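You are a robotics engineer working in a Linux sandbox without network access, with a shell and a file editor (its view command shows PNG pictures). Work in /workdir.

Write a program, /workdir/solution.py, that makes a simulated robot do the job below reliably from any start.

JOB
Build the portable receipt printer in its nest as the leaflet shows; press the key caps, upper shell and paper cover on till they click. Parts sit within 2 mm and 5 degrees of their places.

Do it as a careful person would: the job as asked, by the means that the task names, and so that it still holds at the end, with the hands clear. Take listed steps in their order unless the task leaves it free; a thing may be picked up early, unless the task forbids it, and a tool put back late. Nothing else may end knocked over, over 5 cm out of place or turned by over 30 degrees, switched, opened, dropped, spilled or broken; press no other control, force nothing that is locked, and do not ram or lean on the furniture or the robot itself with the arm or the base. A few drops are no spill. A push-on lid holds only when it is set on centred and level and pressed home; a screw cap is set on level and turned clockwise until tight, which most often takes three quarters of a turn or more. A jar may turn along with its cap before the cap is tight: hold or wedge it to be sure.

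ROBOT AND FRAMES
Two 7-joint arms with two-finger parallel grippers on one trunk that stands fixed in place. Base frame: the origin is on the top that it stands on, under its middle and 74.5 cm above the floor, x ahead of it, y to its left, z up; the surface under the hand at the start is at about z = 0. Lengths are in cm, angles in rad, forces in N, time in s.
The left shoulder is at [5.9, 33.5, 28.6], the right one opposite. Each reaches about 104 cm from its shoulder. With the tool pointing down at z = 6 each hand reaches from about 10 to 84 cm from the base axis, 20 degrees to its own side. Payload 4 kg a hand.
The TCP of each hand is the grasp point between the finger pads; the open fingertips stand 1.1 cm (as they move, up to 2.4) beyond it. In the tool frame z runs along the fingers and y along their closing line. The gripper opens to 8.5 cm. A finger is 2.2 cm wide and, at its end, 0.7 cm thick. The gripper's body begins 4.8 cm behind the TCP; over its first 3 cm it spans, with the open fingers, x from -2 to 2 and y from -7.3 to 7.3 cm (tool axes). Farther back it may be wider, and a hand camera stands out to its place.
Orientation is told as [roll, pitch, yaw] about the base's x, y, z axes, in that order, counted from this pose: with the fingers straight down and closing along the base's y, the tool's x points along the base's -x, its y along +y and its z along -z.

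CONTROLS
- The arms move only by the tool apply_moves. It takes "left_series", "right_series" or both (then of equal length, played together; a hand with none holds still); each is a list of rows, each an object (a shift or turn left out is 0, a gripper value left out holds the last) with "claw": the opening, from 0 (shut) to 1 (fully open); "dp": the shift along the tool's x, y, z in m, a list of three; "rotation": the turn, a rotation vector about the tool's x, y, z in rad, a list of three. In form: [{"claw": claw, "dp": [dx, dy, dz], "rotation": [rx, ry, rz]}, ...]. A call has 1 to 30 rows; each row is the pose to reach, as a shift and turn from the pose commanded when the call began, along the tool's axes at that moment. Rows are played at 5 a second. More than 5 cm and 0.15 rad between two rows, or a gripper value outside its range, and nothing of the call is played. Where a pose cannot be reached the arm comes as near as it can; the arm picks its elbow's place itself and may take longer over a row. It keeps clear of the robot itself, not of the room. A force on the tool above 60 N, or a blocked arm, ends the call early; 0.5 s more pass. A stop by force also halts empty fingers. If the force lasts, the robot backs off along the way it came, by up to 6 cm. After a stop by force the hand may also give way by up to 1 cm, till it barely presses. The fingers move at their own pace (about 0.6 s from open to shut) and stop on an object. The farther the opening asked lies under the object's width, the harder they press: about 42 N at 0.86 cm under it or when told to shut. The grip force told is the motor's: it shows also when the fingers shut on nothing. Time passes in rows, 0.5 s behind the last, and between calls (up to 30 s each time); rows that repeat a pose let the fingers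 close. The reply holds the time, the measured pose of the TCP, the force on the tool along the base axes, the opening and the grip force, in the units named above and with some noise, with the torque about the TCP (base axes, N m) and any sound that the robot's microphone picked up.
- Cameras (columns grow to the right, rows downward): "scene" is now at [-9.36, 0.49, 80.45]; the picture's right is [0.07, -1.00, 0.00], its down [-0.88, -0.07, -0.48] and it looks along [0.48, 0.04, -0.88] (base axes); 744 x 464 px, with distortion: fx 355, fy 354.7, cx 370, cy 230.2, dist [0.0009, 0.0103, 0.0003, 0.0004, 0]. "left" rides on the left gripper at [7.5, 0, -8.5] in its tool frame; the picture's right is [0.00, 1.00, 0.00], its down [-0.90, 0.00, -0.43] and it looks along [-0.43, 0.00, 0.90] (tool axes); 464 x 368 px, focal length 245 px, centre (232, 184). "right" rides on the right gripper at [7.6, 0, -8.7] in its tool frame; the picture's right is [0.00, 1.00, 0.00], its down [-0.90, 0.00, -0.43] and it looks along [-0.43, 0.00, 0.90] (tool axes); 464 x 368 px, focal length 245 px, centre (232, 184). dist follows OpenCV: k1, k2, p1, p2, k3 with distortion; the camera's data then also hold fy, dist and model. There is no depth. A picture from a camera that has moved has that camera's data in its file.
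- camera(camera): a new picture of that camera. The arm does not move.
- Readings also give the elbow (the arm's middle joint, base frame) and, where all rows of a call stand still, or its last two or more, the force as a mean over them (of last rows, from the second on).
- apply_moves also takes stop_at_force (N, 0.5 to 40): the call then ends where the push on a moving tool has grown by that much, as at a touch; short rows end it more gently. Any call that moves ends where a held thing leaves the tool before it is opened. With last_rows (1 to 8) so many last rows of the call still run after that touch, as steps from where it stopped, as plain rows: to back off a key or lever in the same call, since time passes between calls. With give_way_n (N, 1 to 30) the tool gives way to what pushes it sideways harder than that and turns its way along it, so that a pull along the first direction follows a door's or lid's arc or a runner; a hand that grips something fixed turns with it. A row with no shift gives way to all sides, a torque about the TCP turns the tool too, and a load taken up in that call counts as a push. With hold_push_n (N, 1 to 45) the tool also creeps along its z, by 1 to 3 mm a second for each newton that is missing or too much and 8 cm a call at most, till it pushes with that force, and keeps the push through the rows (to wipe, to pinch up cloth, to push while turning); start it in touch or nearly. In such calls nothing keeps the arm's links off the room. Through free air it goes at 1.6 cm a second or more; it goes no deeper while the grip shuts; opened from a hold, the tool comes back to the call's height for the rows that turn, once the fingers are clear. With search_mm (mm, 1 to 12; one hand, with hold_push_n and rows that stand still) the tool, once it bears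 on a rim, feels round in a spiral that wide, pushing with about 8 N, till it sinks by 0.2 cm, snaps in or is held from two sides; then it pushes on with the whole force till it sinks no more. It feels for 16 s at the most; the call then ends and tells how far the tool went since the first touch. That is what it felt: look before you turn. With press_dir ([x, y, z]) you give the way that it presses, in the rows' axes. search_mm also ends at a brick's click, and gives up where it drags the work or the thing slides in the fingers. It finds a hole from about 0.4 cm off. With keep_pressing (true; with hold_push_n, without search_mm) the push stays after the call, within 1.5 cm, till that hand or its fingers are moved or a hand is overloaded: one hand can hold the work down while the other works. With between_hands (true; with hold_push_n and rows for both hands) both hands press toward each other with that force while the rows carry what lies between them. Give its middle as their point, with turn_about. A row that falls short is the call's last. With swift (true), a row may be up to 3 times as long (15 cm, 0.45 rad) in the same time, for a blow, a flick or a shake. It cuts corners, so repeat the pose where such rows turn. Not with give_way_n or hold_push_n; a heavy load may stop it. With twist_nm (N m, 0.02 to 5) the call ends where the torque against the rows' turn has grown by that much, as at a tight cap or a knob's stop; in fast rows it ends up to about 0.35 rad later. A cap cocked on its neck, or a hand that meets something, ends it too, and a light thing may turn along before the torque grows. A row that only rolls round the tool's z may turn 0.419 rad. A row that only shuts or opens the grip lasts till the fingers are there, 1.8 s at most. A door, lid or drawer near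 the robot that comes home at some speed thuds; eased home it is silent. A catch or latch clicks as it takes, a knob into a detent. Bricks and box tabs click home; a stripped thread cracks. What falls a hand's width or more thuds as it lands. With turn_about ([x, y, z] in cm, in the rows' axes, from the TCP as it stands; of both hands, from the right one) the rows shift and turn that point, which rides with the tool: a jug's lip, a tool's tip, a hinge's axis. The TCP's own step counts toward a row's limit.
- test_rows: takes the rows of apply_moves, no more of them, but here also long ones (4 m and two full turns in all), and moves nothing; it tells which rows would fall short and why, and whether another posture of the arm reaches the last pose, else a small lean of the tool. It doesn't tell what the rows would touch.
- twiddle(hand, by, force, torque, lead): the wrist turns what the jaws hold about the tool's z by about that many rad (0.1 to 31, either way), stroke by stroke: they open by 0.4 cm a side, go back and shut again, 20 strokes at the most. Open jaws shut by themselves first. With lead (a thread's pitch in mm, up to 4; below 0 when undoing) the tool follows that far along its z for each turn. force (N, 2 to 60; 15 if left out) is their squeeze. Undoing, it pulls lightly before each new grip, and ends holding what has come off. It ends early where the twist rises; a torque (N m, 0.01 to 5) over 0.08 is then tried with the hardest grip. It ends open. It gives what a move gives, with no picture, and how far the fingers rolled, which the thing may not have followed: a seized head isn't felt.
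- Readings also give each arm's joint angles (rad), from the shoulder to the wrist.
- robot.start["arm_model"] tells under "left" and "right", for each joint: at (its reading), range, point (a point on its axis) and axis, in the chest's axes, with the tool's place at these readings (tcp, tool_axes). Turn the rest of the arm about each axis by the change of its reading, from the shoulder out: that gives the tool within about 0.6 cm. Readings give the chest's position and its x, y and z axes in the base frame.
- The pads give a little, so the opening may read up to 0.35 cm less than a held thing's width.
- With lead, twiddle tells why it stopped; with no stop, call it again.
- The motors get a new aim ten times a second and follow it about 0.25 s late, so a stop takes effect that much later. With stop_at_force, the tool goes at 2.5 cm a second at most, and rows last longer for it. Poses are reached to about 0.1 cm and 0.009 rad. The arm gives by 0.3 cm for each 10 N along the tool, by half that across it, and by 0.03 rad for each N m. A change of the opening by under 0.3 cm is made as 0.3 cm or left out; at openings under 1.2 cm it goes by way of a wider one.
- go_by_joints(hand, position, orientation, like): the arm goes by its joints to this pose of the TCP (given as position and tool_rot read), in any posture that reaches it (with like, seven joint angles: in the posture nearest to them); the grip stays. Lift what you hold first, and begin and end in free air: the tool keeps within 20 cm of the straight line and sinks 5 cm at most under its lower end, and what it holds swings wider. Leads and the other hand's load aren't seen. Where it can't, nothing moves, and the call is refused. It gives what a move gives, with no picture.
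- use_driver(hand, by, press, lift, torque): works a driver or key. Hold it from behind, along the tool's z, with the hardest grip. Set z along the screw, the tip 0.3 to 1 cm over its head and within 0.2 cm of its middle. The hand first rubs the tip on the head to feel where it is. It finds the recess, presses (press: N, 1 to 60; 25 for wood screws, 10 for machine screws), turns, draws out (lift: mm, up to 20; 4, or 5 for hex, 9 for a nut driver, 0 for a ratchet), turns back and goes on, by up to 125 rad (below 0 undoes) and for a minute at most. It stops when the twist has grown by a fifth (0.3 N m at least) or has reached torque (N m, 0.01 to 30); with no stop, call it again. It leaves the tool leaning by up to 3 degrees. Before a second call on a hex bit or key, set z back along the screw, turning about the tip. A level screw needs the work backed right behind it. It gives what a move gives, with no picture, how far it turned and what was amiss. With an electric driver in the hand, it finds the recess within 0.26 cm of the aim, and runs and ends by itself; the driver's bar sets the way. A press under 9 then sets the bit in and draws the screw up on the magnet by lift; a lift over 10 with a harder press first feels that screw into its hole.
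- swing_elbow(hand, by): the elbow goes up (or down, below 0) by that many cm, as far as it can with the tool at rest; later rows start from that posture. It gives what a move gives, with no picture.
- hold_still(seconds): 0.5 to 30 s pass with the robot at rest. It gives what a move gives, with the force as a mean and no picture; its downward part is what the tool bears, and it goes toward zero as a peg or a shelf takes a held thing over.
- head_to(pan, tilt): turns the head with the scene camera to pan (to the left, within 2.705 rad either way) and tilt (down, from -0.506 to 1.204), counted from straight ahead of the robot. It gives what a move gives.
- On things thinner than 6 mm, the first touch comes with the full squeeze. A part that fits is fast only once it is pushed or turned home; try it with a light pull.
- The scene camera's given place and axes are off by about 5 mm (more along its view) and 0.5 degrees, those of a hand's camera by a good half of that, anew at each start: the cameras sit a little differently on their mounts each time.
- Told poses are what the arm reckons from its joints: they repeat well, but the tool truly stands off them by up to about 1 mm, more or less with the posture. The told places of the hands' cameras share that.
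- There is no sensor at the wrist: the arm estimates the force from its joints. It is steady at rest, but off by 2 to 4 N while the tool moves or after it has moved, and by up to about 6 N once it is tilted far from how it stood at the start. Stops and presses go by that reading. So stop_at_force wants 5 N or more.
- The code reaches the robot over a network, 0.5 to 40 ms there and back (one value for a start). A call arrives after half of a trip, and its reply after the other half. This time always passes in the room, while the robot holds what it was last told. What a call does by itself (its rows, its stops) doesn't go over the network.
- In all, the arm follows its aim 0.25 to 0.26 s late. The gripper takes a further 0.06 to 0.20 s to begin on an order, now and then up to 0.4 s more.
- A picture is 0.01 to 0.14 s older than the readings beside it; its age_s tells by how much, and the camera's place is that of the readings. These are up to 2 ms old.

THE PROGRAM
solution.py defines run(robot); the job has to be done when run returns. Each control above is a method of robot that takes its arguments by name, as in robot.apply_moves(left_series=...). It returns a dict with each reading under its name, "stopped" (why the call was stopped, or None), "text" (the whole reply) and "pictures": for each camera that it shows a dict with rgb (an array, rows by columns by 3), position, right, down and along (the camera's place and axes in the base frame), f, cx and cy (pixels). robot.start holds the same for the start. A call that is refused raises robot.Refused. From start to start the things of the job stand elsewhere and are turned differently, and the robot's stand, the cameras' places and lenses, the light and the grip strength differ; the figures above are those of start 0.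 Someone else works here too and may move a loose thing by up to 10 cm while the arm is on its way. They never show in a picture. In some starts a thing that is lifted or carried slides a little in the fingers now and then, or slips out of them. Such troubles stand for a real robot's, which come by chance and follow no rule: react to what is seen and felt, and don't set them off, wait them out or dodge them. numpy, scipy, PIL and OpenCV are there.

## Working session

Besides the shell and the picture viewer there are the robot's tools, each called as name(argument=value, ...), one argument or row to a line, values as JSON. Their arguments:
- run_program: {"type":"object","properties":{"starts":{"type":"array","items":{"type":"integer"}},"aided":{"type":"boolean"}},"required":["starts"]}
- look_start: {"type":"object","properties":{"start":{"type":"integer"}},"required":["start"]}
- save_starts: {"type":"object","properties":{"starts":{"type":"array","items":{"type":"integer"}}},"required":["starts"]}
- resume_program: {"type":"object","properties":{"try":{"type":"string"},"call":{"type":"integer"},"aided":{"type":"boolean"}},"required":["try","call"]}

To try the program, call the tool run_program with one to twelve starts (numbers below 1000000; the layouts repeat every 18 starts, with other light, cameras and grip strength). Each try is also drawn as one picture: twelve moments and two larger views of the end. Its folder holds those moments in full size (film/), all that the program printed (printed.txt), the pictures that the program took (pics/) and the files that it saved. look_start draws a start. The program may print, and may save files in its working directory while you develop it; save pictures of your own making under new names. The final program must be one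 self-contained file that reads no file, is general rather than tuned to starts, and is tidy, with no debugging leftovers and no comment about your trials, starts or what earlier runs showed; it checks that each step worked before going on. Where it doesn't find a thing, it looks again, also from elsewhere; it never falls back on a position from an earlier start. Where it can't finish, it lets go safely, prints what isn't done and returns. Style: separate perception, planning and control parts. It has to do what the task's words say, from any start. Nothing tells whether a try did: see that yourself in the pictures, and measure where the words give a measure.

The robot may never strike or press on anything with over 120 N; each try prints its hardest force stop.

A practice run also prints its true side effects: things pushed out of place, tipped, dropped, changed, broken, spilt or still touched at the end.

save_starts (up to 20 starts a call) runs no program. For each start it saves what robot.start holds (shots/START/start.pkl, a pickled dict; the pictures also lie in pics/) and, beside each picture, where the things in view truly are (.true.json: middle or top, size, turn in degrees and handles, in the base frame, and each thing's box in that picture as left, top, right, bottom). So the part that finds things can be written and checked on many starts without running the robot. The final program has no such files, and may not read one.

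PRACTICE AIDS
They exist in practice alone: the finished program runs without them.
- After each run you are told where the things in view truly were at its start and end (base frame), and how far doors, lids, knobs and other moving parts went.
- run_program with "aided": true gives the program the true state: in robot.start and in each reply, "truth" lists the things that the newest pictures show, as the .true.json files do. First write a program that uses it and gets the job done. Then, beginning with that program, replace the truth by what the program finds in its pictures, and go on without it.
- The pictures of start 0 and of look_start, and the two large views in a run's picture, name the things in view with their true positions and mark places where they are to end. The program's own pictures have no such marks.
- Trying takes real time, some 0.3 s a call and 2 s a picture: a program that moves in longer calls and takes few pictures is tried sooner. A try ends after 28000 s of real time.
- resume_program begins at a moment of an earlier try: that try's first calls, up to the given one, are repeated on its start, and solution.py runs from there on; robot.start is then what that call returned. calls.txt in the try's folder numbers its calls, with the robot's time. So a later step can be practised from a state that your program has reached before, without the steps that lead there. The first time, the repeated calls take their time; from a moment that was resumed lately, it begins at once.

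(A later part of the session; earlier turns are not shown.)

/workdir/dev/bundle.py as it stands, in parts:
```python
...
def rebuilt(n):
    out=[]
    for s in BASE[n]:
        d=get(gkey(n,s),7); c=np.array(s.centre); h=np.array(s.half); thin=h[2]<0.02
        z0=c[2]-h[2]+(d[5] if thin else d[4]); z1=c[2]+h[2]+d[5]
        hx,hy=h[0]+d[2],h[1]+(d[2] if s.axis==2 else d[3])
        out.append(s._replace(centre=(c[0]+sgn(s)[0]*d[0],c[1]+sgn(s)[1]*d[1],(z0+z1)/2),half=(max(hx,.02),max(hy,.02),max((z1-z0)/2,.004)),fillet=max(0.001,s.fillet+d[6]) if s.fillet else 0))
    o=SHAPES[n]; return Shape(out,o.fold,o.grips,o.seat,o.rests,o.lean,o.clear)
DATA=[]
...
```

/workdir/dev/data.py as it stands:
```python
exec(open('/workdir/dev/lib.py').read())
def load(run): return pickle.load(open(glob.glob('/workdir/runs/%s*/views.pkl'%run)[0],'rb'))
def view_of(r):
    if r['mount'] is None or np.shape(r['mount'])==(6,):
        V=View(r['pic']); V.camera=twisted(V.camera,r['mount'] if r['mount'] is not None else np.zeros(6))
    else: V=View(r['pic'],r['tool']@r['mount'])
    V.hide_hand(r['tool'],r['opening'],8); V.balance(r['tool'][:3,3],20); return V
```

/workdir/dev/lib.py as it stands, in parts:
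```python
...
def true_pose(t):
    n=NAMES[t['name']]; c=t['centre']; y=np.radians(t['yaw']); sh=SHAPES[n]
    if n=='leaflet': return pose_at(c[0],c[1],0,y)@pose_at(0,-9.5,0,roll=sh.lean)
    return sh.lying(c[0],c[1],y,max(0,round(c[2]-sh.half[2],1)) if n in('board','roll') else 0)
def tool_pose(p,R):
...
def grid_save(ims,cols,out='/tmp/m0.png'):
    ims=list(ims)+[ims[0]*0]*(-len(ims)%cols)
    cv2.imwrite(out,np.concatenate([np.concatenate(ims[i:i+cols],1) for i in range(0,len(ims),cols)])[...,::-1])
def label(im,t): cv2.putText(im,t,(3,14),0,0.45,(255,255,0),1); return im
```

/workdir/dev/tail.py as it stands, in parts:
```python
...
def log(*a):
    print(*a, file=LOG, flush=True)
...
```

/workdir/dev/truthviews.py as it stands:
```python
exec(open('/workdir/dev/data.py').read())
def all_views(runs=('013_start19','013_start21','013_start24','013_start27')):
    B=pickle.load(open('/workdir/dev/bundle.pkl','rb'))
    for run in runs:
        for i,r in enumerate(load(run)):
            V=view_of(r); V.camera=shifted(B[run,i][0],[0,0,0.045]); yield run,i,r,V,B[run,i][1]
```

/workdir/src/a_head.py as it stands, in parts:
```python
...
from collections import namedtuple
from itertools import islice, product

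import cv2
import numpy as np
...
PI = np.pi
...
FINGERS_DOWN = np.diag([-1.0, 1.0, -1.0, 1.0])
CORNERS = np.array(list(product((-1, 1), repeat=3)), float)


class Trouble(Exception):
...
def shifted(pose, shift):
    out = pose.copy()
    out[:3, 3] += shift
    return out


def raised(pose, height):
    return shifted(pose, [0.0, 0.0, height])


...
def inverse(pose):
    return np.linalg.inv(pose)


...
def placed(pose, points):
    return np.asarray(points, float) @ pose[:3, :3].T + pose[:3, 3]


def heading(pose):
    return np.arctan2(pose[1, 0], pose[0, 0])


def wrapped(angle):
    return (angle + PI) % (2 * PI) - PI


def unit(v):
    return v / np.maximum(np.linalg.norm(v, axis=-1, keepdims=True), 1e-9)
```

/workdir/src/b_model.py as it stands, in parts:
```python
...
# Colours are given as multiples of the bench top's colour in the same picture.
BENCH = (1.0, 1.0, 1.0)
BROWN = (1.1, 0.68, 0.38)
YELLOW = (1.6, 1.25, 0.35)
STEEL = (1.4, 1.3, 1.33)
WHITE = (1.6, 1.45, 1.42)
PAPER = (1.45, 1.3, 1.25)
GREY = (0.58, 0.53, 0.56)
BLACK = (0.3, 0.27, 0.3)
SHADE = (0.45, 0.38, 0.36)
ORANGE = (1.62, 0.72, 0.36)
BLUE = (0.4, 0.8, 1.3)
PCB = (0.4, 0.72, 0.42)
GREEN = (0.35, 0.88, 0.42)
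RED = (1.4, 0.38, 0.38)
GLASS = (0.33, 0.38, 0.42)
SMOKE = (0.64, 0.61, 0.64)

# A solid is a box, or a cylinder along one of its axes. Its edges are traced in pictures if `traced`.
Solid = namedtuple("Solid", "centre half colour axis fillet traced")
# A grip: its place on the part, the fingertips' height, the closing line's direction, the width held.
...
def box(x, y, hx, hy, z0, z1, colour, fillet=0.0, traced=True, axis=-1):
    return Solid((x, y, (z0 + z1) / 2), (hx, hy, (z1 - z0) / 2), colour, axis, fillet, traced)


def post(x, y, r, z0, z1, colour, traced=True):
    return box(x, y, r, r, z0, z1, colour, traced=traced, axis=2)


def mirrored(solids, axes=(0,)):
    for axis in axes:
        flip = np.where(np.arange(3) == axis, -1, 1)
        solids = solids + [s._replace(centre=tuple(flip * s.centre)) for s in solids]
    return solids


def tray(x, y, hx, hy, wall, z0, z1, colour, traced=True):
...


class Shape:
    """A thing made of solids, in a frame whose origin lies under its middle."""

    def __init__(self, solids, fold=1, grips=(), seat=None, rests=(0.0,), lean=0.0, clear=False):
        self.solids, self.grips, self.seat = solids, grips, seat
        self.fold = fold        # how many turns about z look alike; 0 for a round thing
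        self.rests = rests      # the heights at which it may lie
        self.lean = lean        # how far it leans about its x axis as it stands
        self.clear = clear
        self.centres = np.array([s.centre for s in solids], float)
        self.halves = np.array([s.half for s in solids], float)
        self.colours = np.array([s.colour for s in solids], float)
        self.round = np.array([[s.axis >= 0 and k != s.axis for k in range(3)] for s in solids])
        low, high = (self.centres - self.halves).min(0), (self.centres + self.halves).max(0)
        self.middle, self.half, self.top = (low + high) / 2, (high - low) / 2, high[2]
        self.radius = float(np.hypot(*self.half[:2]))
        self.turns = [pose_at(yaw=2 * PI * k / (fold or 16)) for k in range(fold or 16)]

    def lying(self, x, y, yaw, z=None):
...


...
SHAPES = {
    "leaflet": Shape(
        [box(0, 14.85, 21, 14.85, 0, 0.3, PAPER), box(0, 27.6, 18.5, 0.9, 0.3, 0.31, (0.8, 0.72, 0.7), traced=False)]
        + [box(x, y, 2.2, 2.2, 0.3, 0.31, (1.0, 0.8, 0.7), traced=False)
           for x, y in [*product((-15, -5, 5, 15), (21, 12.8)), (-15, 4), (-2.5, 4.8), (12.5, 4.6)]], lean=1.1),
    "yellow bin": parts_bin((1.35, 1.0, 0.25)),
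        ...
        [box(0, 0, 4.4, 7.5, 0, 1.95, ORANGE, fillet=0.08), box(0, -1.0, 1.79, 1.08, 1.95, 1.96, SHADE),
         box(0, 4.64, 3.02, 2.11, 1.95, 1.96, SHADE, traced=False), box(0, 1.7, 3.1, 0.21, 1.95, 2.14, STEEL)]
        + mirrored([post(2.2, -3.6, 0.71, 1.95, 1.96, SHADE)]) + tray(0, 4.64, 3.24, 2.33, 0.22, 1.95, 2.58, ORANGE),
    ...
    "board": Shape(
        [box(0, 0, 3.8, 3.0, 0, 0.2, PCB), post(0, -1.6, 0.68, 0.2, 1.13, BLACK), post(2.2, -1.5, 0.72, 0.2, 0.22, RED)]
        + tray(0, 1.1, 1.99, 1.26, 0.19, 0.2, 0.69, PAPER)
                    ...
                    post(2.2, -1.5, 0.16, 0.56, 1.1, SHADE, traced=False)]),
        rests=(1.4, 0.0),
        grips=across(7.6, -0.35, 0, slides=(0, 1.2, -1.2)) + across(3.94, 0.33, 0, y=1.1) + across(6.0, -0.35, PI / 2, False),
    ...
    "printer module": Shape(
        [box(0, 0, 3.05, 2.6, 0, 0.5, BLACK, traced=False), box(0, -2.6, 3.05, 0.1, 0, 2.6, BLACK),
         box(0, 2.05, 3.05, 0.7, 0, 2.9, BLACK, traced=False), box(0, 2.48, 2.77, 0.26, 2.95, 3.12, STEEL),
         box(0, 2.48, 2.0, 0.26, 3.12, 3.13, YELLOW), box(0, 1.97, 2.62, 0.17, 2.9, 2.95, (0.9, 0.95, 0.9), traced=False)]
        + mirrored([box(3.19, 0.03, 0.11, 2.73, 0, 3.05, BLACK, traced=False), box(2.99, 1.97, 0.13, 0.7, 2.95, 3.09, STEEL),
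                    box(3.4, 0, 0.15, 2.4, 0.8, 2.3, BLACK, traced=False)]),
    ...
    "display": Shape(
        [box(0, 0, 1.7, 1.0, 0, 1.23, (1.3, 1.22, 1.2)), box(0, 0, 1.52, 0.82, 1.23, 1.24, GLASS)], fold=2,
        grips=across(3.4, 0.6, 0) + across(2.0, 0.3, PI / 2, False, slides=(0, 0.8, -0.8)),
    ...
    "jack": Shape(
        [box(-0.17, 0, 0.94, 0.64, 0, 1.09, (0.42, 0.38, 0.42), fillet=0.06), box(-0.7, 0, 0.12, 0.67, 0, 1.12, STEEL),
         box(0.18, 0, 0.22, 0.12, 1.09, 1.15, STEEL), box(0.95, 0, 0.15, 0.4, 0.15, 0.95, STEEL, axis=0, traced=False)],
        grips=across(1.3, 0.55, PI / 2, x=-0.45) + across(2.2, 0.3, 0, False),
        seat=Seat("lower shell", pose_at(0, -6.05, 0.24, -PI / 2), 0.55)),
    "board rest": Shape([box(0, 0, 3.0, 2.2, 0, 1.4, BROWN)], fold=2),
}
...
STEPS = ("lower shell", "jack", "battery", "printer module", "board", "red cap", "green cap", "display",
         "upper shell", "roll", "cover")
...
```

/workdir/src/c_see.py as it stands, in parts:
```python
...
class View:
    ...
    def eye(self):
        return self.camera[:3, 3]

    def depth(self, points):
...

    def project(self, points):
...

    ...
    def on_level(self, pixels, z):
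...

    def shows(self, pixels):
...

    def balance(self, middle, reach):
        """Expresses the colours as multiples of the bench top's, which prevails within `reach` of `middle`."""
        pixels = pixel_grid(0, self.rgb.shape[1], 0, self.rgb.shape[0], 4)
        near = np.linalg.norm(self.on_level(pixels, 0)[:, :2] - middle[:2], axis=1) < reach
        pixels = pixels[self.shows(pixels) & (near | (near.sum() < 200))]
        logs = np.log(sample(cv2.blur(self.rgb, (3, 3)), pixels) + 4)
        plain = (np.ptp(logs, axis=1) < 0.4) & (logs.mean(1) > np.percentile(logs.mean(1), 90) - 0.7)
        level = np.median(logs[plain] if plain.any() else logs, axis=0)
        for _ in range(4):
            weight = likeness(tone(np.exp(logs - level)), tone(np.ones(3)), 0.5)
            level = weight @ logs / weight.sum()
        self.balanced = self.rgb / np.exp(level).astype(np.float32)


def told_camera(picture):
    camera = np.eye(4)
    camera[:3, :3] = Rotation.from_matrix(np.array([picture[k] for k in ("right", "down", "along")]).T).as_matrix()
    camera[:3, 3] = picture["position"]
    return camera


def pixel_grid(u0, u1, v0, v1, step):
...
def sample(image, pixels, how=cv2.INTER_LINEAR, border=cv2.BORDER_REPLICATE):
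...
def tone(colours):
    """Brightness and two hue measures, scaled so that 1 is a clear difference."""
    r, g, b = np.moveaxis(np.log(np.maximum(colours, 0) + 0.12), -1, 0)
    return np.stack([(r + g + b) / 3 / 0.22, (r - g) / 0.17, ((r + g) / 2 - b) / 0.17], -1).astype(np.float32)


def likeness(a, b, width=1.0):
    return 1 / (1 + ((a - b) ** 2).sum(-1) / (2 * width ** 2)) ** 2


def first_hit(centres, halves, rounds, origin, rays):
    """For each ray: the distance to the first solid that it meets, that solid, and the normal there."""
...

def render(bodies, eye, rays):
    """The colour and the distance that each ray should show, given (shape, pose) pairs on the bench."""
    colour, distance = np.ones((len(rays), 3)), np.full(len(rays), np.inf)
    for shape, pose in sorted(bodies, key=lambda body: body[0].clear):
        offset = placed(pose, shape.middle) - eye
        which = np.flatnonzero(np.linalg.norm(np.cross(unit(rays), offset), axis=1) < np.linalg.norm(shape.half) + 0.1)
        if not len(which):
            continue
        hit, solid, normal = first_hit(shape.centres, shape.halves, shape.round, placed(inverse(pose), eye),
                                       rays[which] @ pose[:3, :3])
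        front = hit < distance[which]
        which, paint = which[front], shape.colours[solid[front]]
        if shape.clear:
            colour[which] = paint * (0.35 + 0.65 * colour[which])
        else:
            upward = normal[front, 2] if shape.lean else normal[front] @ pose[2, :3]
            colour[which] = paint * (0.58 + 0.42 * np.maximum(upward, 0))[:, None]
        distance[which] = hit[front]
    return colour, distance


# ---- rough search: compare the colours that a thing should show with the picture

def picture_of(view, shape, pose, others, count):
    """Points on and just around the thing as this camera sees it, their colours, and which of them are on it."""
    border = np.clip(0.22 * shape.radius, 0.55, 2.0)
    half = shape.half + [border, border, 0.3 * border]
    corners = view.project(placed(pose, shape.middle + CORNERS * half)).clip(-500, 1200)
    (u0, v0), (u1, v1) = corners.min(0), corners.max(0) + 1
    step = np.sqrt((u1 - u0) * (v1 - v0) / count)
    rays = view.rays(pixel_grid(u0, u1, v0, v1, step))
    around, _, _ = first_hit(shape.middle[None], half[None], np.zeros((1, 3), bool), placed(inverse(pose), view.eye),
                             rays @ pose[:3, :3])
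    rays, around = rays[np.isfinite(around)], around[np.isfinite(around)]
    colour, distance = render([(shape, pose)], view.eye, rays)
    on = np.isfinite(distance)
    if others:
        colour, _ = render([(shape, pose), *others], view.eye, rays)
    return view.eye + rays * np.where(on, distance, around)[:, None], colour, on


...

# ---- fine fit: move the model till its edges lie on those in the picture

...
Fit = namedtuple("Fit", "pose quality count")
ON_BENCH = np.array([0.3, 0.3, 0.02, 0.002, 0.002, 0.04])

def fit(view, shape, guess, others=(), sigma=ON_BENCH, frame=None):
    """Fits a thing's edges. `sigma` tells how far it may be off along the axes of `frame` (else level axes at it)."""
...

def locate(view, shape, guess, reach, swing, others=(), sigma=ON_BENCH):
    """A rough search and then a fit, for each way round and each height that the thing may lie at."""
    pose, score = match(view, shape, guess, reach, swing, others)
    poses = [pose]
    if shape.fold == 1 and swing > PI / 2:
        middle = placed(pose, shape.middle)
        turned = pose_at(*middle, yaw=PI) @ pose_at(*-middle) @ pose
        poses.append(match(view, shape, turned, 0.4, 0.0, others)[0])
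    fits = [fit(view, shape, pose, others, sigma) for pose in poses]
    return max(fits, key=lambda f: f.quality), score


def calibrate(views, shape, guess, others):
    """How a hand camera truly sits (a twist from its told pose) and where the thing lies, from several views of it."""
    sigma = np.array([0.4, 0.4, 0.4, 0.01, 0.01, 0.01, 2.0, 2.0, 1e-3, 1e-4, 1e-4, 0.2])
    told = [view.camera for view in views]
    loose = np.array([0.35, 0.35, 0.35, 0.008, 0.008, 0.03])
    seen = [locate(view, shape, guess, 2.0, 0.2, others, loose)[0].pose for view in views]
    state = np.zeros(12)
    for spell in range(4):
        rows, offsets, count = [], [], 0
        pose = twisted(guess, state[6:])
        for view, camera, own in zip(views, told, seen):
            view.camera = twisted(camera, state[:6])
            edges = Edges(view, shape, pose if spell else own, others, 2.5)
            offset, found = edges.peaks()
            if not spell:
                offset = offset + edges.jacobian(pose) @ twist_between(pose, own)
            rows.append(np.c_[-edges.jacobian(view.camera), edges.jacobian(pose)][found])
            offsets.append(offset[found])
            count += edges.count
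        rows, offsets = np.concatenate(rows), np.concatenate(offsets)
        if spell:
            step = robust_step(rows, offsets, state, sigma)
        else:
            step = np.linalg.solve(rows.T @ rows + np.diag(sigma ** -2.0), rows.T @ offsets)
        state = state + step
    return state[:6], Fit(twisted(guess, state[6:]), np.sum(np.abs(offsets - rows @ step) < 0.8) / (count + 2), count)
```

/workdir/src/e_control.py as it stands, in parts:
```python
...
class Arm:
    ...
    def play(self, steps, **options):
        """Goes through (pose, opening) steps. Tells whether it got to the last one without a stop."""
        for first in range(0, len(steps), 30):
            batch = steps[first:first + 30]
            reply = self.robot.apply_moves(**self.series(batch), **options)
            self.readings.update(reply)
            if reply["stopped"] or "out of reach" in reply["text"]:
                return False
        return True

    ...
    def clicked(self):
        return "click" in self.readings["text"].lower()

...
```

```bash
cd /workdir && python3 - <<'E'
s=open('src/b_model.py').read()
a=s.index('BENCH = ');b=s.index('# A solid is a box')
s=s[:a]+'''BENCH = (1.0, 1.0, 1.0)
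BROWN = (1.07, 0.72, 0.48)
YELLOW = (1.58, 1.3, 0.46)
STEEL = (1.35, 1.3, 1.3)
WHITE = (1.58, 1.5, 1.45)
PAPER = (1.45, 1.38, 1.3)
GREY = (0.56, 0.55, 0.58)
BLACK = (0.34, 0.34, 0.36)
CHARCOAL = (0.44, 0.43, 0.46)
SHADE = (0.46, 0.39, 0.36)
ORANGE = (1.56, 0.8, 0.42)
BLUE = (0.52, 0.86, 1.27)
PCB = (0.41, 0.75, 0.48)
GREEN = (0.5, 1.1, 0.62)
RED = (1.38, 0.5, 0.47)
GLASS = (0.3, 0.38, 0.42)
SMOKE = (0.62, 0.63, 0.66)

'''+s[b:]
s=s.replace("(0.42, 0.38, 0.42)","CHARCOAL").replace("(1.3, 1.22, 1.2)","STEEL").replace("(0.9, 0.95, 0.9)","GREY")
s=s.replace("box(0, 1.7, 3.1, 0.21, 1.95, 2.14, STEEL)","box(0, 1.7, 3.1, 0.21, 1.95, 2.14, BENCH)")
s=s.replace('''"board rest": Shape([box(0, 0, 3.0, 2.2, 0, 1.4, BROWN)], fold=2),''','''"board rest": Shape([box(0, 0, 3.0, 2.2, 0, 1.4, BROWN, traced=False)], fold=2),''')
open('src/b_model.py','w').write(s)

s=open('src/c_see.py').read()
a=s.index('    def balance(');b=s.index('def told_camera')
s=s[:a]+'''    def balance(self, middle, reach):
        """Expresses the colours as multiples of the bench top's, which prevails within `reach` of `middle`."""
        logs = np.log(cv2.resize(self.rgb, None, fx=0.25, fy=0.25, interpolation=cv2.INTER_AREA) + 4)
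        pixels = 4 * pixel_grid(0, logs.shape[1], 0, logs.shape[0], 1).reshape(*logs.shape[:2], 2) + 1.5
        near = np.linalg.norm(self.on_level(pixels, 0)[..., :2] - middle[:2], axis=-1) < reach
        near = self.shows(pixels) & (near | (near.sum() < 200))
        plain = near & (np.ptp(logs, axis=-1) < 0.4) & (logs.mean(-1) > np.percentile(logs[near].mean(-1), 90) - 0.7)
        level = np.median(logs[plain if plain.any() else near], axis=0)
        for blur in (60, 60, 25, 12, 12):
            weight = (near * likeness(tone(np.exp(logs - level)), 0, 0.45) ** 2)[..., None].astype(np.float32)
            sums = cv2.GaussianBlur(np.concatenate([weight * logs, weight], -1), (0, 0), blur)
            level = (sums[..., :3] + 0.01 * level) / (sums[..., 3:] + 0.01)
        self.balanced = self.rgb / cv2.resize(np.exp(level) - 4, self.rgb.shape[1::-1])


'''+s[b:]
s=s.replace('''    """Brightness and two hue measures, scaled so that 1 is a clear difference."""
    r, g, b = np.moveaxis(np.log(np.maximum(colours, 0) + 0.12), -1, 0)''','''    """Brightness and two hue measures, 0 for the bench top and scaled so that 1 is a clear difference."""
    r, g, b = np.moveaxis(np.log(0.87 * np.maximum(colours, 0) + 0.13), -1, 0)''')
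a=s.index('def render(');b=s.index('# ---- fine fit')
s=s[:a]+'''def render(bodies, eye, rays):
    """The colour and the distance that each ray should show, given (shape, pose) pairs on the bench."""
    colour, distance = np.ones((len(rays), 3)), np.full(len(rays), np.inf)
    ground = eye + rays * eye[2] / np.maximum(-rays[:, 2:], 0.05)
    for shape, pose in bodies:
        if pose[2, 3] < 1.5 and not (shape.clear or shape.lean):
            outside = np.maximum(np.abs(placed(inverse(pose), ground) - shape.middle) - shape.half, 0)[:, :2]
            shadow = np.exp(-2 * np.linalg.norm(outside, axis=1) / shape.top) * shape.radius / (shape.radius + 1)
            colour *= 1 - 0.45 * shadow[:, None]
    for shape, pose in sorted(bodies, key=lambda body: body[0].clear):
        offset = placed(pose, shape.middle) - eye
        which = np.flatnonzero(np.linalg.norm(np.cross(unit(rays), offset), axis=1) < np.linalg.norm(shape.half) + 0.1)
        if not len(which):
            continue
        hit, solid, normal = first_hit(shape.centres, shape.halves, shape.round, placed(inverse(pose), eye),
                                       rays[which] @ pose[:3, :3])
        front = hit < distance[which]
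        which, paint = which[front], shape.colours[solid[front]]
        if shape.clear:
            colour[which] = paint * (0.35 + 0.65 * colour[which])
        else:
            upward = normal[front, 2] if shape.lean else normal[front] @ pose[2, :3]
            colour[which] = paint * (0.48 + 0.52 * np.maximum(upward, 0) ** 0.6)[:, None]
        distance[which] = hit[front]
    return colour, distance


# ---- rough search: compare the colours that a thing should show with the picture

class Likeness:
    """Compares a picture with how a thing would look at poses near a guess."""

    def __init__(self, view, shape, guess):
        self.view, self.shape = view, shape
        pixel = max(view.depth(placed(guess, shape.middle)) / view.focal[0], 0.03)
        self.tones = tone(cv2.GaussianBlur(view.balanced, (0, 0), max(0.3, shape.radius / 30 / pixel)))

    def samples(self, pose, count=600):
        """Points on and just around the thing as the camera sees it, their tones, and which of them are on it."""
        view, shape = self.view, self.shape
        half = shape.half + np.clip(0.22 * shape.radius, 0.55, 2.0) * np.array([1, 1, 0.3])
        corners = view.project(placed(pose, shape.middle + CORNERS * half)).clip(-500, 1200)
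        (u0, v0), (u1, v1) = corners.min(0), corners.max(0) + 1
        rays = view.rays(pixel_grid(u0, u1, v0, v1, np.sqrt((u1 - u0) * (v1 - v0) / count)))
        around = first_hit(shape.middle[None], half[None], np.zeros((1, 3), bool), placed(inverse(pose), view.eye),
                           rays @ pose[:3, :3])[0]
        rays, around = rays[np.isfinite(around)], around[np.isfinite(around)]
        colour, distance = render([(shape, pose)], view.eye, rays)
        on = np.isfinite(distance)
        return view.eye + rays * np.where(on, distance, around)[:, None], tone(colour), on

    def scores(self, pose, shifts=np.zeros((1, 3))):
        """For each shift of the pose: near 1 where the picture shows the thing and it ends where it should."""
        points, tones, on = self.samples(pose)
        if on.sum() < 5 or on.all():
            return np.zeros(len(shifts))
        pixels = self.view.project(points + shifts[:, None])
        seen, shown = sample(self.tones, pixels), self.view.shows(pixels)
        gain = (likeness(seen[:, on], tones[on]) - likeness(seen[:, on], 0)) * shown[:, on]
        inside = gain.sum(1) / np.maximum(shown[:, on].sum(1), 0.7 * on.sum()) / (1.05 - likeness(tones[on], 0).mean())
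        spill = likeness(seen[:, ~on], np.median(tones[on], 0)) - likeness(seen[:, ~on], tones[~on])
        return np.maximum(inside, 0) * np.where(shown[:, ~on], 0.55 - 0.55 * spill, 0.6).mean(1)

    def best(self, guess, reach, step, yaws):
        """For each of the turns: the best score within reach of the guess, and its pose."""
        offsets = np.arange(-np.ceil(reach / step), np.ceil(reach / step) + 1) * step
        shifts = np.array([(x, y, 0) for x in offsets for y in offsets])
        finds = []
        for yaw in yaws:
            pose = self.shape.lying(*guess[:2, 3], heading(guess) + yaw, guess[2, 3])
            scores = self.scores(pose, shifts)
            finds.append((float(scores.max()), shifted(pose, shifts[scores.argmax()])))
        return finds


def matches(view, shape, guess, reach, swing, count=1):
    """The poses near the guess (within `reach` and `swing`) that look most like the picture, with their scores."""
    compare = Likeness(view, shape, guess)
    step, turn = max(reach / 6, shape.radius / 9), PI / 12
    swing = min(swing, PI / shape.fold) if shape.fold else 0.0
    yaws = np.arange(-round(swing / turn), round(swing / turn) + (swing < PI / max(shape.fold, 1))) * turn
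    rough = compare.best(guess, reach, step, yaws)
    peaks = [find for k, find in enumerate(rough) if find[0] >= max(rough[k - 1][0], rough[(k + 1) % len(rough)][0])]
    finer = np.array([0, -0.5, 0.5, -0.25, 0.25])[:5 if swing else 1] * turn
    finds = [max(compare.best(pose, step, step / 3, finer), key=first) for _, pose in sorted(peaks, key=first)[::-1][:count]]
    return sorted(finds, key=first, reverse=True)


def likely_places(view, shape, middle, reach, count):
    """Points of the bench, within reach of the middle, around which the picture has the thing's colours."""
    scale = max(0.22, shape.radius / 10)
    steps = np.arange(-reach - 2 * shape.radius, reach + 2 * shape.radius, scale)
    points = np.stack(np.meshgrid(middle[0] + steps, middle[1] + steps, placed(shape.lying(0, 0, 0), shape.middle)[2]), -1)[:, :, 0]
    pixels = view.project(points)
    seen = sample(tone(view.balanced), pixels)
    alike = np.max([likeness(seen, tone(shade * c)) for c in np.unique(shape.colours, axis=0) for shade in (1, 0.65)], axis=0)
    gain = (np.maximum(alike - likeness(seen, 0), 0) * view.shows(pixels)).astype(np.float32)
    blur = 0.42 * shape.radius / scale
    blobs = cv2.GaussianBlur(gain, (0, 0), blur) - cv2.GaussianBlur(gain, (0, 0), 2.2 * blur)
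    blobs *= np.linalg.norm(points[..., :2] - middle[:2], axis=-1) < reach
    peaks = (blobs == cv2.dilate(blobs, np.ones((7, 7), np.uint8))) & (blobs > 0.03)
    return points[peaks][np.argsort(-blobs[peaks])][:count]


def search(view, shape, middle, reach, count=3):
    """Looks for a thing within reach of a point; gives (score, pose) pairs, the best first."""
    finds = []
    for point, yaw in product(likely_places(view, shape, middle, reach, count), np.arange(6 if shape.lean else 1) * PI / 3):
        guess = shape.lying(0, 0, yaw)
        guess = shifted(guess, (point - placed(guess, shape.middle)) * [1, 1, 0])
        finds += matches(view, shape, guess, 0.45 * shape.radius, PI / 6 if shape.lean else PI, 3 if shape.fold == 1 else 1)
    return sorted(finds, key=first, reverse=True)


'''+s[b:]
a=s.index('def locate(');b=s.index('def calibrate(')
s=s[:a]+'''def best_fit(view, shape, finds, others=(), sigma=ON_BENCH):
    """Fits the likeliest of the rough finds, at each height that the thing may lie at, and keeps the best."""
    fits = [Fit(np.eye(4), 0.0, 0)]
    for score, pose in [find for find in finds if find[0] > 0.6 * finds[0][0]][:4]:
        top = placed(pose, [0, 0, shape.top])
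        for rest in shape.rests if pose[2, 3] in shape.rests else [pose[2, 3]]:
            found = fit(view, shape, shifted(pose, (view.eye - top) / (view.eye - top)[2] * (rest - pose[2, 3])), others, sigma)
            score = Likeness(view, shape, found.pose).scores(found.pose)[0]
            fits.append(found._replace(quality=found.quality * min(1.0, 0.4 + 1.2 * score) * (score > 0.12)))
    return max(fits, key=lambda found: found.quality)


'''+s[b:]
s=s.replace("seen = [locate(view, shape, guess, 2.0, 0.2, others, loose)[0].pose for view in views]","seen = [best_fit(view, shape, matches(view, shape, guess, 2.0, 0.2), others, loose).pose for view in views]")
open('src/c_see.py','w').write(s)
s=open('src/a_head.py').read()
s=s.replace("from itertools import islice, product\n","from itertools import islice, product\nfrom operator import itemgetter\n").replace("CORNERS = np.array(list(product((-1, 1), repeat=3)), float)\n","CORNERS = np.array(list(product((-1, 1), repeat=3)), float)\nfirst = itemgetter(0)\n")
open('src/a_head.py','w').write(s)
s=open('src/e_control.py').read()
s=s.replace("for first in range(0, len(steps), 30):\n            batch = steps[first:first + 30]","for done in range(0, len(steps), 30):\n            batch = steps[done:done + 30]").replace('"click" in self.readings["text"].lower()','"snap" in self.readings["text"].partition("heard")[2]')
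open('src/e_control.py','w').write(s)
E
cat > dev/test_near.py <<'E'
exec(open('/workdir/dev/truthviews.py').read())
import collections
part=int(sys.argv[1]); only=sys.argv[2:]
rng=np.random.default_rng(part); out=[]
for k,(run,i,r,V,th) in enumerate(all_views()):
    if k%2!=part: continue
    for n,p in th.items():
        if n not in STEPS or (only and n not in only): continue
        sh=SHAPES[n]; c=placed(p,sh.middle); vis=V.shows(V.project(placed(p,sh.middle+rng.uniform(-1,1,(200,3))*sh.half))).mean()
        if V.depth(c)>27 or vis<0.85 or np.linalg.norm(c[:2]-r['tool'][:2,3])>12: continue
        t0=time.time(); mid=c+np.r_[rng.uniform(-6,6,2),0]
        others=[(SHAPES[m],q) for m,q in th.items() if m!=n and np.linalg.norm(q[:2,3]-p[:2,3])<14]
        finds=search(V,sh,mid,11); f=best_fit(V,sh,finds,others)
        e=f.pose[:3,3]-p[:3,3]; a=np.degrees(wrapped((heading(f.pose)-heading(p))*sh.fold)/max(sh.fold,1))
        out.append((n,run,i,e,a,f.quality,finds[0][0] if finds else 0,time.time()-t0))
pickle.dump(out,open('/tmp/near%d.pkl'%part,'wb'))
E
cat > dev/test_near.sh <<'E'
cd /workdir; export OMP_NUM_THREADS=1 OPENBLAS_NUM_THREADS=1
python3 dev/test_near.py 0 "$@" & python3 dev/test_near.py 1 "$@"; wait
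python3 - <<'F'
import pickle,numpy as np
o=pickle.load(open('/tmp/near0.pkl','rb'))+pickle.load(open('/tmp/near1.pkl','rb'))
for n in sorted({x[0] for x in o}):
    r=[x for x in o if x[0]==n]; e=np.array([np.linalg.norm(x[3]) for x in r]); a=np.abs([x[4] for x in r]); q=np.array([x[5] for x in r]); sc=np.array([x[6] for x in r]); ok=(e<0.15)&(a<4)
    print('%-14s n%d bad %d  err med %.3f max %.3f ang med %.2f max %.1f q min %.2f med %.2f sc min %.2f med %.2f t %.1f'%(n,len(r),(~ok).sum(),np.median(e[ok]),e[ok].max(),np.median(a[ok]),a[ok].max(),q[ok].min(),np.median(q[ok]),sc[ok].min(),np.median(sc[ok]),np.mean([x[7] for x in r])))
    for x,k in list(zip(r,ok)):
        if not k: print('      ',x[1][-2:],x[2],x[3].round(2),'%.1f q%.2f s%.2f'%x[4:7])
F
E
time bash dev/test_near.sh
```

```text
battery        n14 bad 0  err med 0.011 max 0.019 ang med 0.18 max 0.5 q min 0.53 med 0.62 sc min 0.20 med 0.32 t 0.3
board          n24 bad 13  err med 0.088 max 0.107 ang med 0.04 max 0.1 q min 0.48 med 0.60 sc min 0.11 med 0.23 t 1.7
       19 16 [-43.36 -20.98  -1.3 ] 80.1 q0.00 s0.08
       19 22 [-43.36 -20.98  -1.3 ] 80.1 q0.00 s0.05
       21 10 [-38.27 -10.49  -1.3 ] 92.8 q0.00 s0.06
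       24 13 [-40.37 -11.46  -1.3 ] 77.1 q0.00 s0.10
       24 15 [-40.37 -11.46  -1.3 ] 77.1 q0.00 s0.00
       24 17 [-40.37 -11.46  -1.3 ] 77.1 q0.00 s0.09
       27 11 [-45.17 -29.79  -1.3 ] 104.9 q0.00 s0.07
       27 13 [-45.17 -29.79  -1.3 ] 104.9 q0.00 s0.05
       19 17 [-43.36 -20.98  -1.3 ] 80.1 q0.00 s0.05
       19 19 [-43.36 -20.98  -1.3 ] 80.1 q0.00 s0.12
       24 14 [-40.37 -11.46  -1.3 ] 77.1 q0.00 s0.00
       24 16 [-40.37 -11.46  -1.3 ] 77.1 q0.00 s0.06
       27 12 [-45.17 -29.79  -1.3 ] 104.9 q0.00 s0.00
cover          n25 bad 0  err med 0.014 max 0.067 ang med 0.11 max 1.2 q min 0.65 med 0.88 sc min 0.45 med 0.59 t 0.3
display        n38 bad 10  err med 0.013 max 0.032 ang med 0.27 max 3.7 q min 0.40 med 0.69 sc min 0.19 med 0.31 t 0.6
       19 22 [ -1.2  -14.64   0.  ] 51.5 q0.18 s0.11
       24 43 [-28.34  14.03  -0.  ] 1.1 q0.00 s0.05
       24 53 [-28.34  14.03  -0.  ] 1.1 q0.00 s0.03
       27 39 [-26.25  19.02   0.  ] -55.1 q0.00 s0.12
       27 41 [-26.25  19.02   0.  ] -55.1 q0.00 s0.04
       19 17 [-43.99 -10.82   0.  ] -72.2 q0.00 s0.00
       19 21 [-43.99 -10.82   0.  ] -72.2 q0.00 s0.06
       24 42 [-28.34  14.03  -0.  ] 1.1 q0.00 s0.14
       24 46 [-28.34  14.03  -0.  ] 1.1 q0.00 s0.06
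       27 22 [-26.25  19.02   0.  ] -55.1 q0.00 s0.00
green cap      n46 bad 4  err med 0.020 max 0.067 ang med 0.00 max 0.0 q min 0.34 med 0.80 sc min 0.14 med 0.46 t 0.1
       21 20 [-0.03 13.28  0.  ] 0.0 q0.00 s0.07
       21 19 [-0.03 13.28  0.  ] 0.0 q0.00 s0.12
       27 22 [-23.54   9.01  -0.  ] 0.0 q0.00 s0.13
       27 56 [-23.54   9.01  -0.  ] 0.0 q0.00 s0.05
jack           n20 bad 6  err med 0.012 max 0.023 ang med 0.63 max 3.2 q min 0.48 med 0.69 sc min 0.19 med 0.43 t 1.3
       19 36 [ 0.03 -0.01 -0.  ] 4.4 q0.66 s0.31
       27 35 [ 6.17  0.88 -0.  ] -114.8 q0.19 s0.25
       27 37 [ 8.98  1.27 -0.  ] 61.5 q0.25 s0.25
       19 59 [-19.07  -7.49   0.  ] 90.0 q0.00 s0.05
       19 61 [-0. -0. -0.] -4.6 q0.49 s0.29
       27 36 [5.2  8.52 0.  ] 64.3 q0.28 s0.37
lower shell    n14 bad 0  err med 0.023 max 0.045 ang med 0.02 max 0.2 q min 0.71 med 0.83 sc min 0.38 med 0.52 t 1.3
printer module n20 bad 3  err med 0.011 max 0.036 ang med 0.13 max 0.2 q min 0.56 med 0.70 sc min 0.31 med 0.38 t 1.3
       19 12 [ 0.72 -0.3   0.  ] 0.4 q0.59 s0.39
       21 4 [ 0.52 -0.28  0.02] 0.9 q0.58 s0.40
       19 13 [ 0.6  -0.26  0.01] -0.4 q0.57 s0.39
red cap        n57 bad 4  err med 0.016 max 0.039 ang med 0.00 max 0.0 q min 0.35 med 0.77 sc min 0.17 med 0.41 t 0.1
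       21 14 [-17.29   9.07   0.  ] 0.0 q0.00 s0.12
       24 35 [-0.31 -0.81  0.  ] 0.0 q0.68 s0.57
       24 39 [-40.26  21.9    0.  ] 0.0 q0.00 s0.12
       24 62 [-40.26  21.9    0.  ] 0.0 q0.00 s0.10
roll           n28 bad 0  err med 0.033 max 0.092 ang med 0.25 max 0.6 q min 0.58 med 0.89 sc min 0.21 med 0.73 t 0.2
upper shell    n16 bad 0  err med 0.011 max 0.027 ang med 0.03 max 0.1 q min 0.57 med 0.71 sc min 0.21 med 0.30 t 0.6
real	1m43.185s
user	3m10.757s
sys	0m0.859s
```

```bash
cd /workdir && python3 - <<'E'
s=open('src/b_model.py').read()
a=s.index("[box(0, 0, 3.8, 3.0, 0, 0.2, PCB)");b=s.index("        rests=(1.4, 0.0)")
s=s[:a]+"""[box(0, 0, 3.8, 3.0, 0, 0.15, PCB), post(0, -1.6, 0.68, 0.15, 1.06, BLACK), post(2.2, -1.5, 0.72, 0.15, 0.18, RED)]
        + tray(0, 1.1, 1.99, 1.26, 0.19, 0.15, 0.62, PAPER)
        + mirrored([box(2.85, 0.86, 0.46, 0.46, 0.15, 0.23, BLACK), box(2.2, -1.5, 0.4, 0.4, 0.15, 0.49, STEEL),
                    post(2.2, -1.5, 0.16, 0.49, 1.05, BENCH, traced=False)]),
"""+s[b:]
open('src/b_model.py','w').write(s)
s=open('dev/lib.py').read()
s=s.replace("max(0,round(c[2]-sh.half[2],1)) if n in('board','roll') else 0","(1.4 if c[2]>1.5 else 0) if n=='board' else max(0,round(c[2]-1.5,1)) if n=='roll' else 0")
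open('dev/lib.py','w').write(s)
s=open('dev/truthviews.py').read()
s=s.replace("yield run,i,r,V,B[run,i][1]","yield run,i,r,V,{n:raised(p,1.4-p[2,3]) if n=='board' else p for n,p in B[run,i][1].items()}")
s+='''
def compare(V,n,p,size=230,others=()):
    sh=SHAPES[n]; c=placed(p,sh.middle); u=V.project(c); h=max(1.8,1.3*np.linalg.norm(sh.half))*V.focal[0]/V.depth(c)
    g=np.linspace(-h,h,size); px=np.stack(np.meshgrid(g,g),-1)+u
    a=sample(V.balanced,px); a[~V.shows(px)]*=(0.5,0.5,1.5); b=render([(sh,p),*others],V.eye,V.rays(px.reshape(-1,2)))[0].reshape(size,size,3)
    return (np.concatenate([a,b],0)*140).clip(0,255).astype(np.uint8)
'''
open('dev/truthviews.py','w').write(s)
E
cat > dev/cmp.py <<'E'
exec(open('/workdir/dev/truthviews.py').read())
want=[a.split(':') for a in sys.argv[1:]]; ims=[]
for run,i,r,V,th in all_views(sorted({'013_start'+w[0] for w in want})):
    for w in want:
        if run.endswith(w[0]) and i==int(w[1]): ims.append(label(compare(V,w[2],th[w[2]]),':'.join(w)))
grid_save(ims,8)
E
python3 dev/cmp.py 19:16:board 24:15:board 27:12:board 21:10:board 19:22:display 24:43:display 27:41:display 19:17:display "21:20:green cap" "27:56:green cap" "24:62:red cap" 27:35:jack 19:59:jack "19:12:printer module" "21:4:printer module" "19:50:upper shell"
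```

```text
(no output)
```

View /tmp/m0.png

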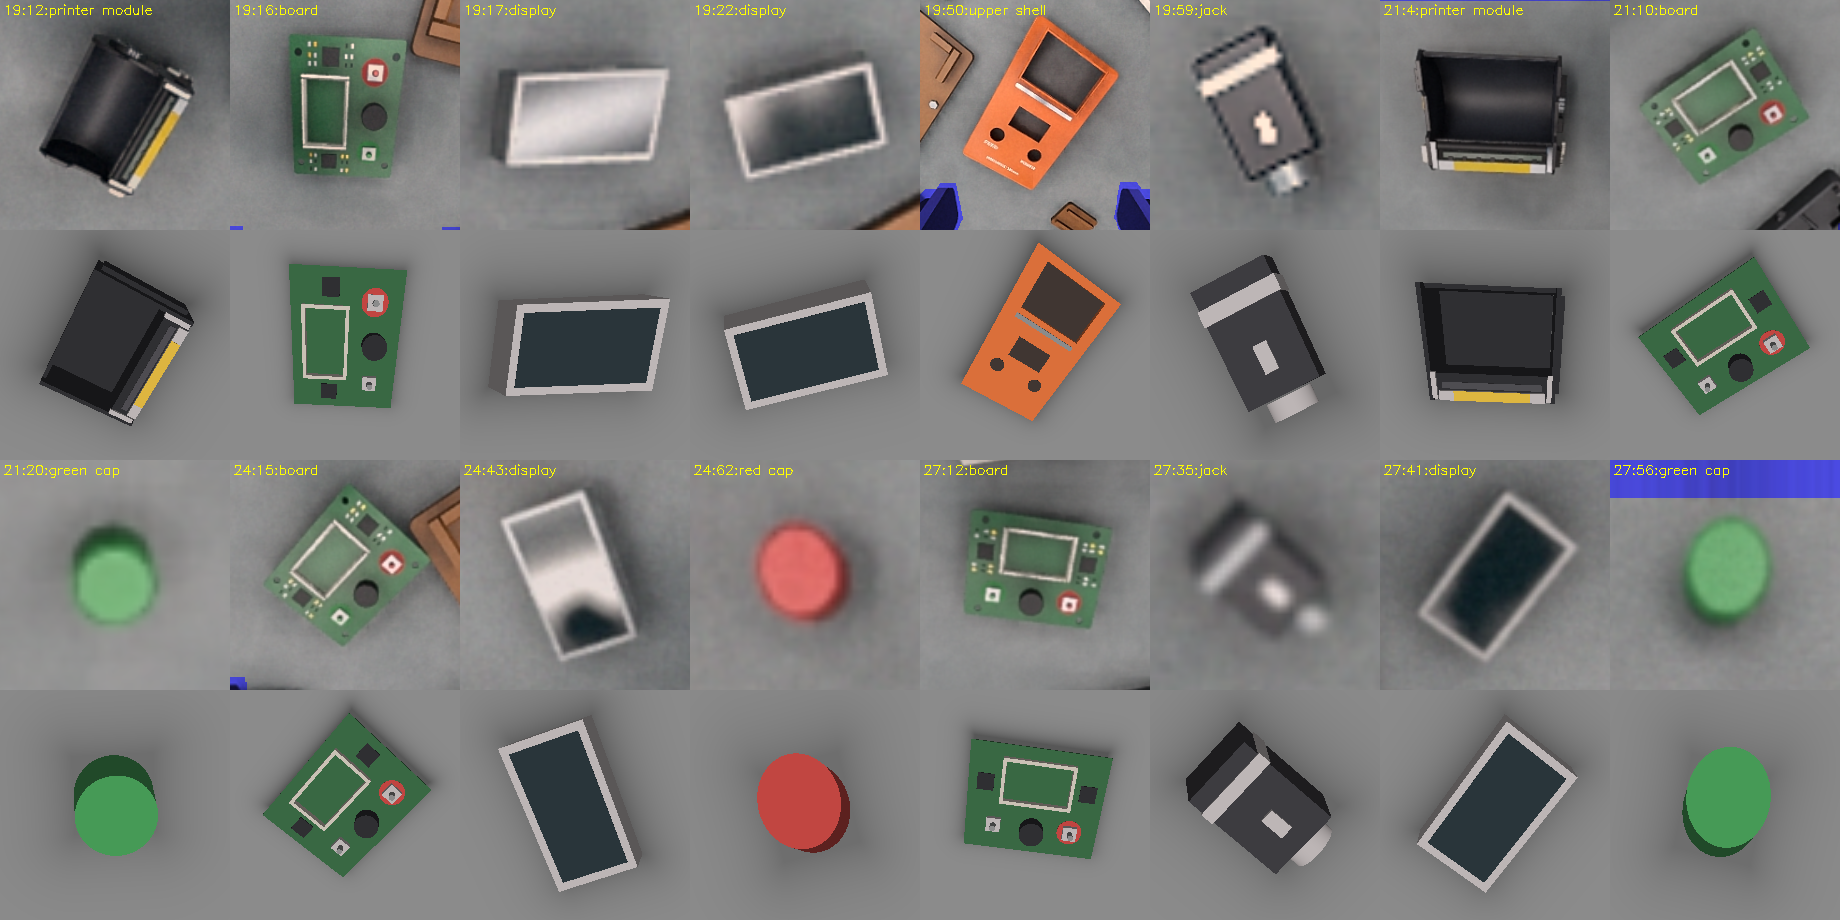

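```bash
cd /workdir && python3 - <<'E'
s=open('src/c_see.py').read()
def rep(a,b):
    global s
    assert a in s,a
    s=s.replace(a,b)
rep('''def likeness(a, b, width=1.0):
    return 1 / (1 + ((a - b) ** 2).sum(-1) / (2 * width ** 2)) ** 2
''','''def likeness(seen, wanted=np.zeros(3), width=0.8):
    """Near 1 where the tones agree. The stronger a colour, the more it varies with the light."""
    return 1 / (1 + ((seen - wanted) ** 2).sum(-1) / (2 * width ** 2 + 0.25 * (wanted ** 2).sum(-1))) ** 2
''')
rep("likeness(tone(np.exp(logs - level)), 0, 0.45)","likeness(tone(np.exp(logs - level)), width=0.45)")
rep('''        gain = (likeness(seen[:, on], tones[on]) - likeness(seen[:, on], 0)) * shown[:, on]
        inside = gain.sum(1) / np.maximum(shown[:, on].sum(1), 0.7 * on.sum()) / (1.05 - likeness(tones[on], 0).mean())
''','''        alike = likeness(seen[:, on], tones[on])
        if self.shape.glossy:
            alike = np.maximum(alike, 0.7 * likeness(seen[:, on], tone(np.array(STEEL))))
        gain = (alike - likeness(seen[:, on])) * shown[:, on]
        inside = gain.sum(1) / np.maximum(shown[:, on].sum(1), 0.7 * on.sum()) / (1.05 - likeness(tones[on]).mean())
''')
rep("likeness(seen, 0), 0) * view.shows","likeness(seen), 0) * view.shows")
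rep("ON_BENCH = np.array([0.3, 0.3, 0.02, 0.002, 0.002, 0.04])","ON_BENCH = np.array([0.4, 0.4, 0.02, 0.002, 0.002, 0.05])")
open('src/c_see.py','w').write(s)
s=open('src/b_model.py').read()
rep("lean=0.0, clear=False):","lean=0.0, clear=False, glossy=False):")
rep("        self.clear = clear\n","        self.clear, self.glossy = clear, glossy\n")
rep("1.23, 1.24, GLASS)], fold=2,","1.23, 1.24, GLASS)], fold=2, glossy=True,")
rep("PCB = (0.41, 0.75, 0.48)\nGREEN = (0.5, 1.1, 0.62)\nRED = (1.38, 0.5, 0.47)","PCB = (0.46, 0.78, 0.52)\nGREEN = (0.56, 1.14, 0.66)\nRED = (1.42, 0.55, 0.52)")
rep("box(3.19, 0.03, 0.11, 2.73, 0, 3.05, BLACK, traced=False)","box(3.19, 0.03, 0.11, 2.73, 0, 3.05, CHARCOAL)")
rep("box(0, 0, 3.05, 2.6, 0, 0.5, BLACK, traced=False)","box(0, 0, 3.05, 2.6, 0, 0.9, (0.24, 0.24, 0.27), traced=False)")
rep("box(0.95, 0, 0.15, 0.4, 0.15, 0.95, STEEL, axis=0, traced=False)","box(0.94, 0, 0.17, 0.3, 0.28, 0.88, STEEL, axis=0, traced=False)")
open('src/b_model.py','w').write(s)
E
sed -i 's/o.rests,o.lean,o.clear)/o.rests,o.lean,o.clear,o.glossy)/' dev/bundle.py
time bash dev/test_near.sh
```

```text
battery        n14 bad 0  err med 0.011 max 0.018 ang med 0.16 max 0.6 q min 0.52 med 0.72 sc min 0.37 med 0.48 t 0.2
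board          n24 bad 3  err med 0.007 max 0.019 ang med 0.03 max 0.1 q min 0.39 med 0.70 sc min 0.14 med 0.32 t 1.2
       19 22 [-13.82  10.29  -1.4 ] -152.5 q0.21 s0.12
       24 15 [-40.37 -11.46  -1.4 ] 77.1 q0.00 s0.02
       19 17 [-15.17  10.83   0.  ] -71.4 q0.16 s0.13
cover          n25 bad 0  err med 0.014 max 0.095 ang med 0.13 max 0.8 q min 0.62 med 0.88 sc min 0.42 med 0.61 t 0.2
display        n38 bad 4  err med 0.011 max 0.093 ang med 0.31 max 1.5 q min 0.38 med 0.74 sc min 0.12 med 0.38 t 0.4
       24 43 [-28.34  14.03  -0.  ] 1.1 q0.00 s0.35
       24 53 [-28.34  14.03  -0.  ] 1.1 q0.00 s0.34
       24 42 [ 2.49 -0.47 -0.  ] -8.2 q0.16 s0.13
       24 52 [ 0.02 -0.13  0.  ] -20.9 q0.20 s0.38
green cap      n46 bad 0  err med 0.020 max 0.060 ang med 0.00 max 0.0 q min 0.54 med 0.84 sc min 0.34 med 0.64 t 0.0
jack           n20 bad 3  err med 0.011 max 0.032 ang med 0.89 max 3.3 q min 0.50 med 0.75 sc min 0.21 med 0.48 t 0.8
       27 35 [8.1  1.07 0.  ] 143.9 q0.16 s0.28
       27 37 [ 7.52  9.22 -0.  ] 143.6 q0.19 s0.33
       27 36 [5.21 8.53 0.  ] 63.7 q0.30 s0.41
lower shell    n14 bad 0  err med 0.023 max 0.043 ang med 0.02 max 0.2 q min 0.74 med 0.84 sc min 0.42 med 0.56 t 0.6
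printer module n20 bad 0  err med 0.019 max 0.058 ang med 0.06 max 0.6 q min 0.61 med 0.74 sc min 0.45 med 0.53 t 0.7
red cap        n57 bad 1  err med 0.017 max 0.091 ang med 0.00 max 0.0 q min 0.54 med 0.84 sc min 0.41 med 0.64 t 0.1
       24 35 [-0.31 -0.8   0.  ] 0.0 q0.68 s0.78
roll           n28 bad 0  err med 0.032 max 0.091 ang med 0.29 max 0.6 q min 0.67 med 0.89 sc min 0.29 med 0.72 t 0.2
upper shell    n16 bad 0  err med 0.011 max 0.027 ang med 0.03 max 0.1 q min 0.80 med 0.90 sc min 0.45 med 0.53 t 0.6
real	1m4.792s
user	2m4.981s
sys	0m0.439s
```

```bash
cd /workdir && cat > /tmp/d.py <<'E'
exec(open('/workdir/dev/truthviews.py').read())
for run,i,r,V,th in all_views(['013_start24','013_start19']):
  for rr,ii,n in (('24',15,'board'),('19',22,'board'),('19',17,'board'),('24',43,'display'),('24',52,'display')):
    if run.endswith(rr) and i==ii:
        sh=SHAPES[n]; p=th[n]; L=Likeness(V,sh,p); pts,t,on=L.samples(p); seen=sample(L.tones,V.project(pts))
        print(rr,ii,n,L.scores(p),'seen',np.median(seen[on],0),'want',np.median(t[on],0),'alike',likeness(seen[on],t[on]).mean(),'bench',likeness(seen[on]).mean(), likely_places(V,sh,p[:3,3],10,3)-p[:3,3])
        print([(round(s,2),(q[:2,3]-p[:2,3]).round(2),round(wrapped(heading(q)-heading(p)),2)) for s,q in search(V,sh,p[:3,3],10)][:3], fit(V,sh,p)[1:])
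E
python3 /tmp/d.py
```

```text
24 15 board [0.038] seen [-0.739 -0.773  0.507] want [-2.102 -2.483  0.689] alike 0.27673635 bench 0.23330470077639548 [[ 1.62  -3.222  0.53 ]
 [-4.19   8.882  0.53 ]
 [ 9.85  -0.317  0.53 ]]
[(0.02, array([-1.43, -4.84]), np.float64(-0.81)), (0.0, array([-1.61, -6.45]), np.float64(-2.06)), (0.0, array([-1.61, -6.45]), np.float64(-2.32))] (np.float64(0.7593984962406015), 131)
24 43 display [0.085] seen [0.208 0.12  0.105] want [-3.662 -0.964 -0.91 ] alike 0.34100515 bench 0.39775886509857483 [[-5.585 -8.225  0.62 ]
 [-0.745 -0.085  0.62 ]
 [-3.385 -7.125  0.62 ]]
[(0.37, array([-6.17, -8.44]), np.float64(0.81)), (0.34, array([-3.9 , -7.27]), np.float64(0.54)), (0.1, array([-0.01, -0.08]), np.float64(0.02))] (np.float64(0.8181818181818182), 20)
24 52 display [0.425] seen [-2.727 -0.089 -0.078] want [-2.708 -0.272 -0.301] alike 0.64382017 bench 0.180961760090819 [[-0.305  0.355  0.62 ]
 [-2.725 -5.365  0.62 ]
 [-5.805 -7.345  0.62 ]]
[(0.44, array([-0.01, -0.16]), np.float64(-0.11)), (0.35, array([-3.02, -5.73]), np.float64(0.61)), (0.34, array([-5.44, -7.2 ]), np.float64(0.61))] (np.float64(0.9090909090909091), 20)
19 17 board [0.095] seen [-0.956 -0.827  0.491] want [-2.102 -2.483  0.689] alike 0.31008798 bench 0.20080582514646023 [[ 0.167 -1.769  0.53 ]
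 [ 9.85  -0.801  0.53 ]
 [-6.127 -7.579  0.53 ]]
[(0.08, array([-0.01,  0.02]), np.float64(0.02)), (0.05, array([ 0.17, -0.16]), np.float64(-3.12)), (0.01, array([ 0.53, -1.05]), np.float64(-1.48))] (np.float64(0.746268656716418), 132)
19 22 board [0.09] seen [-0.781 -0.937  0.481] want [-2.102 -2.483  0.689] alike 0.30289984 bench 0.19710253446141565 [[-0.317  0.651  0.53 ]
 [ 9.85  -1.285  0.53 ]
 [-6.127 -7.579  0.53 ]]
[(0.11, array([ 0.04, -0.25]), np.float64(0.02)), (0.04, array([ 0.04, -0.42]), np.float64(3.1)), (0.01, array([-5.05, -7.94]), np.float64(-0.17))] (np.float64(0.7734375), 126)
```

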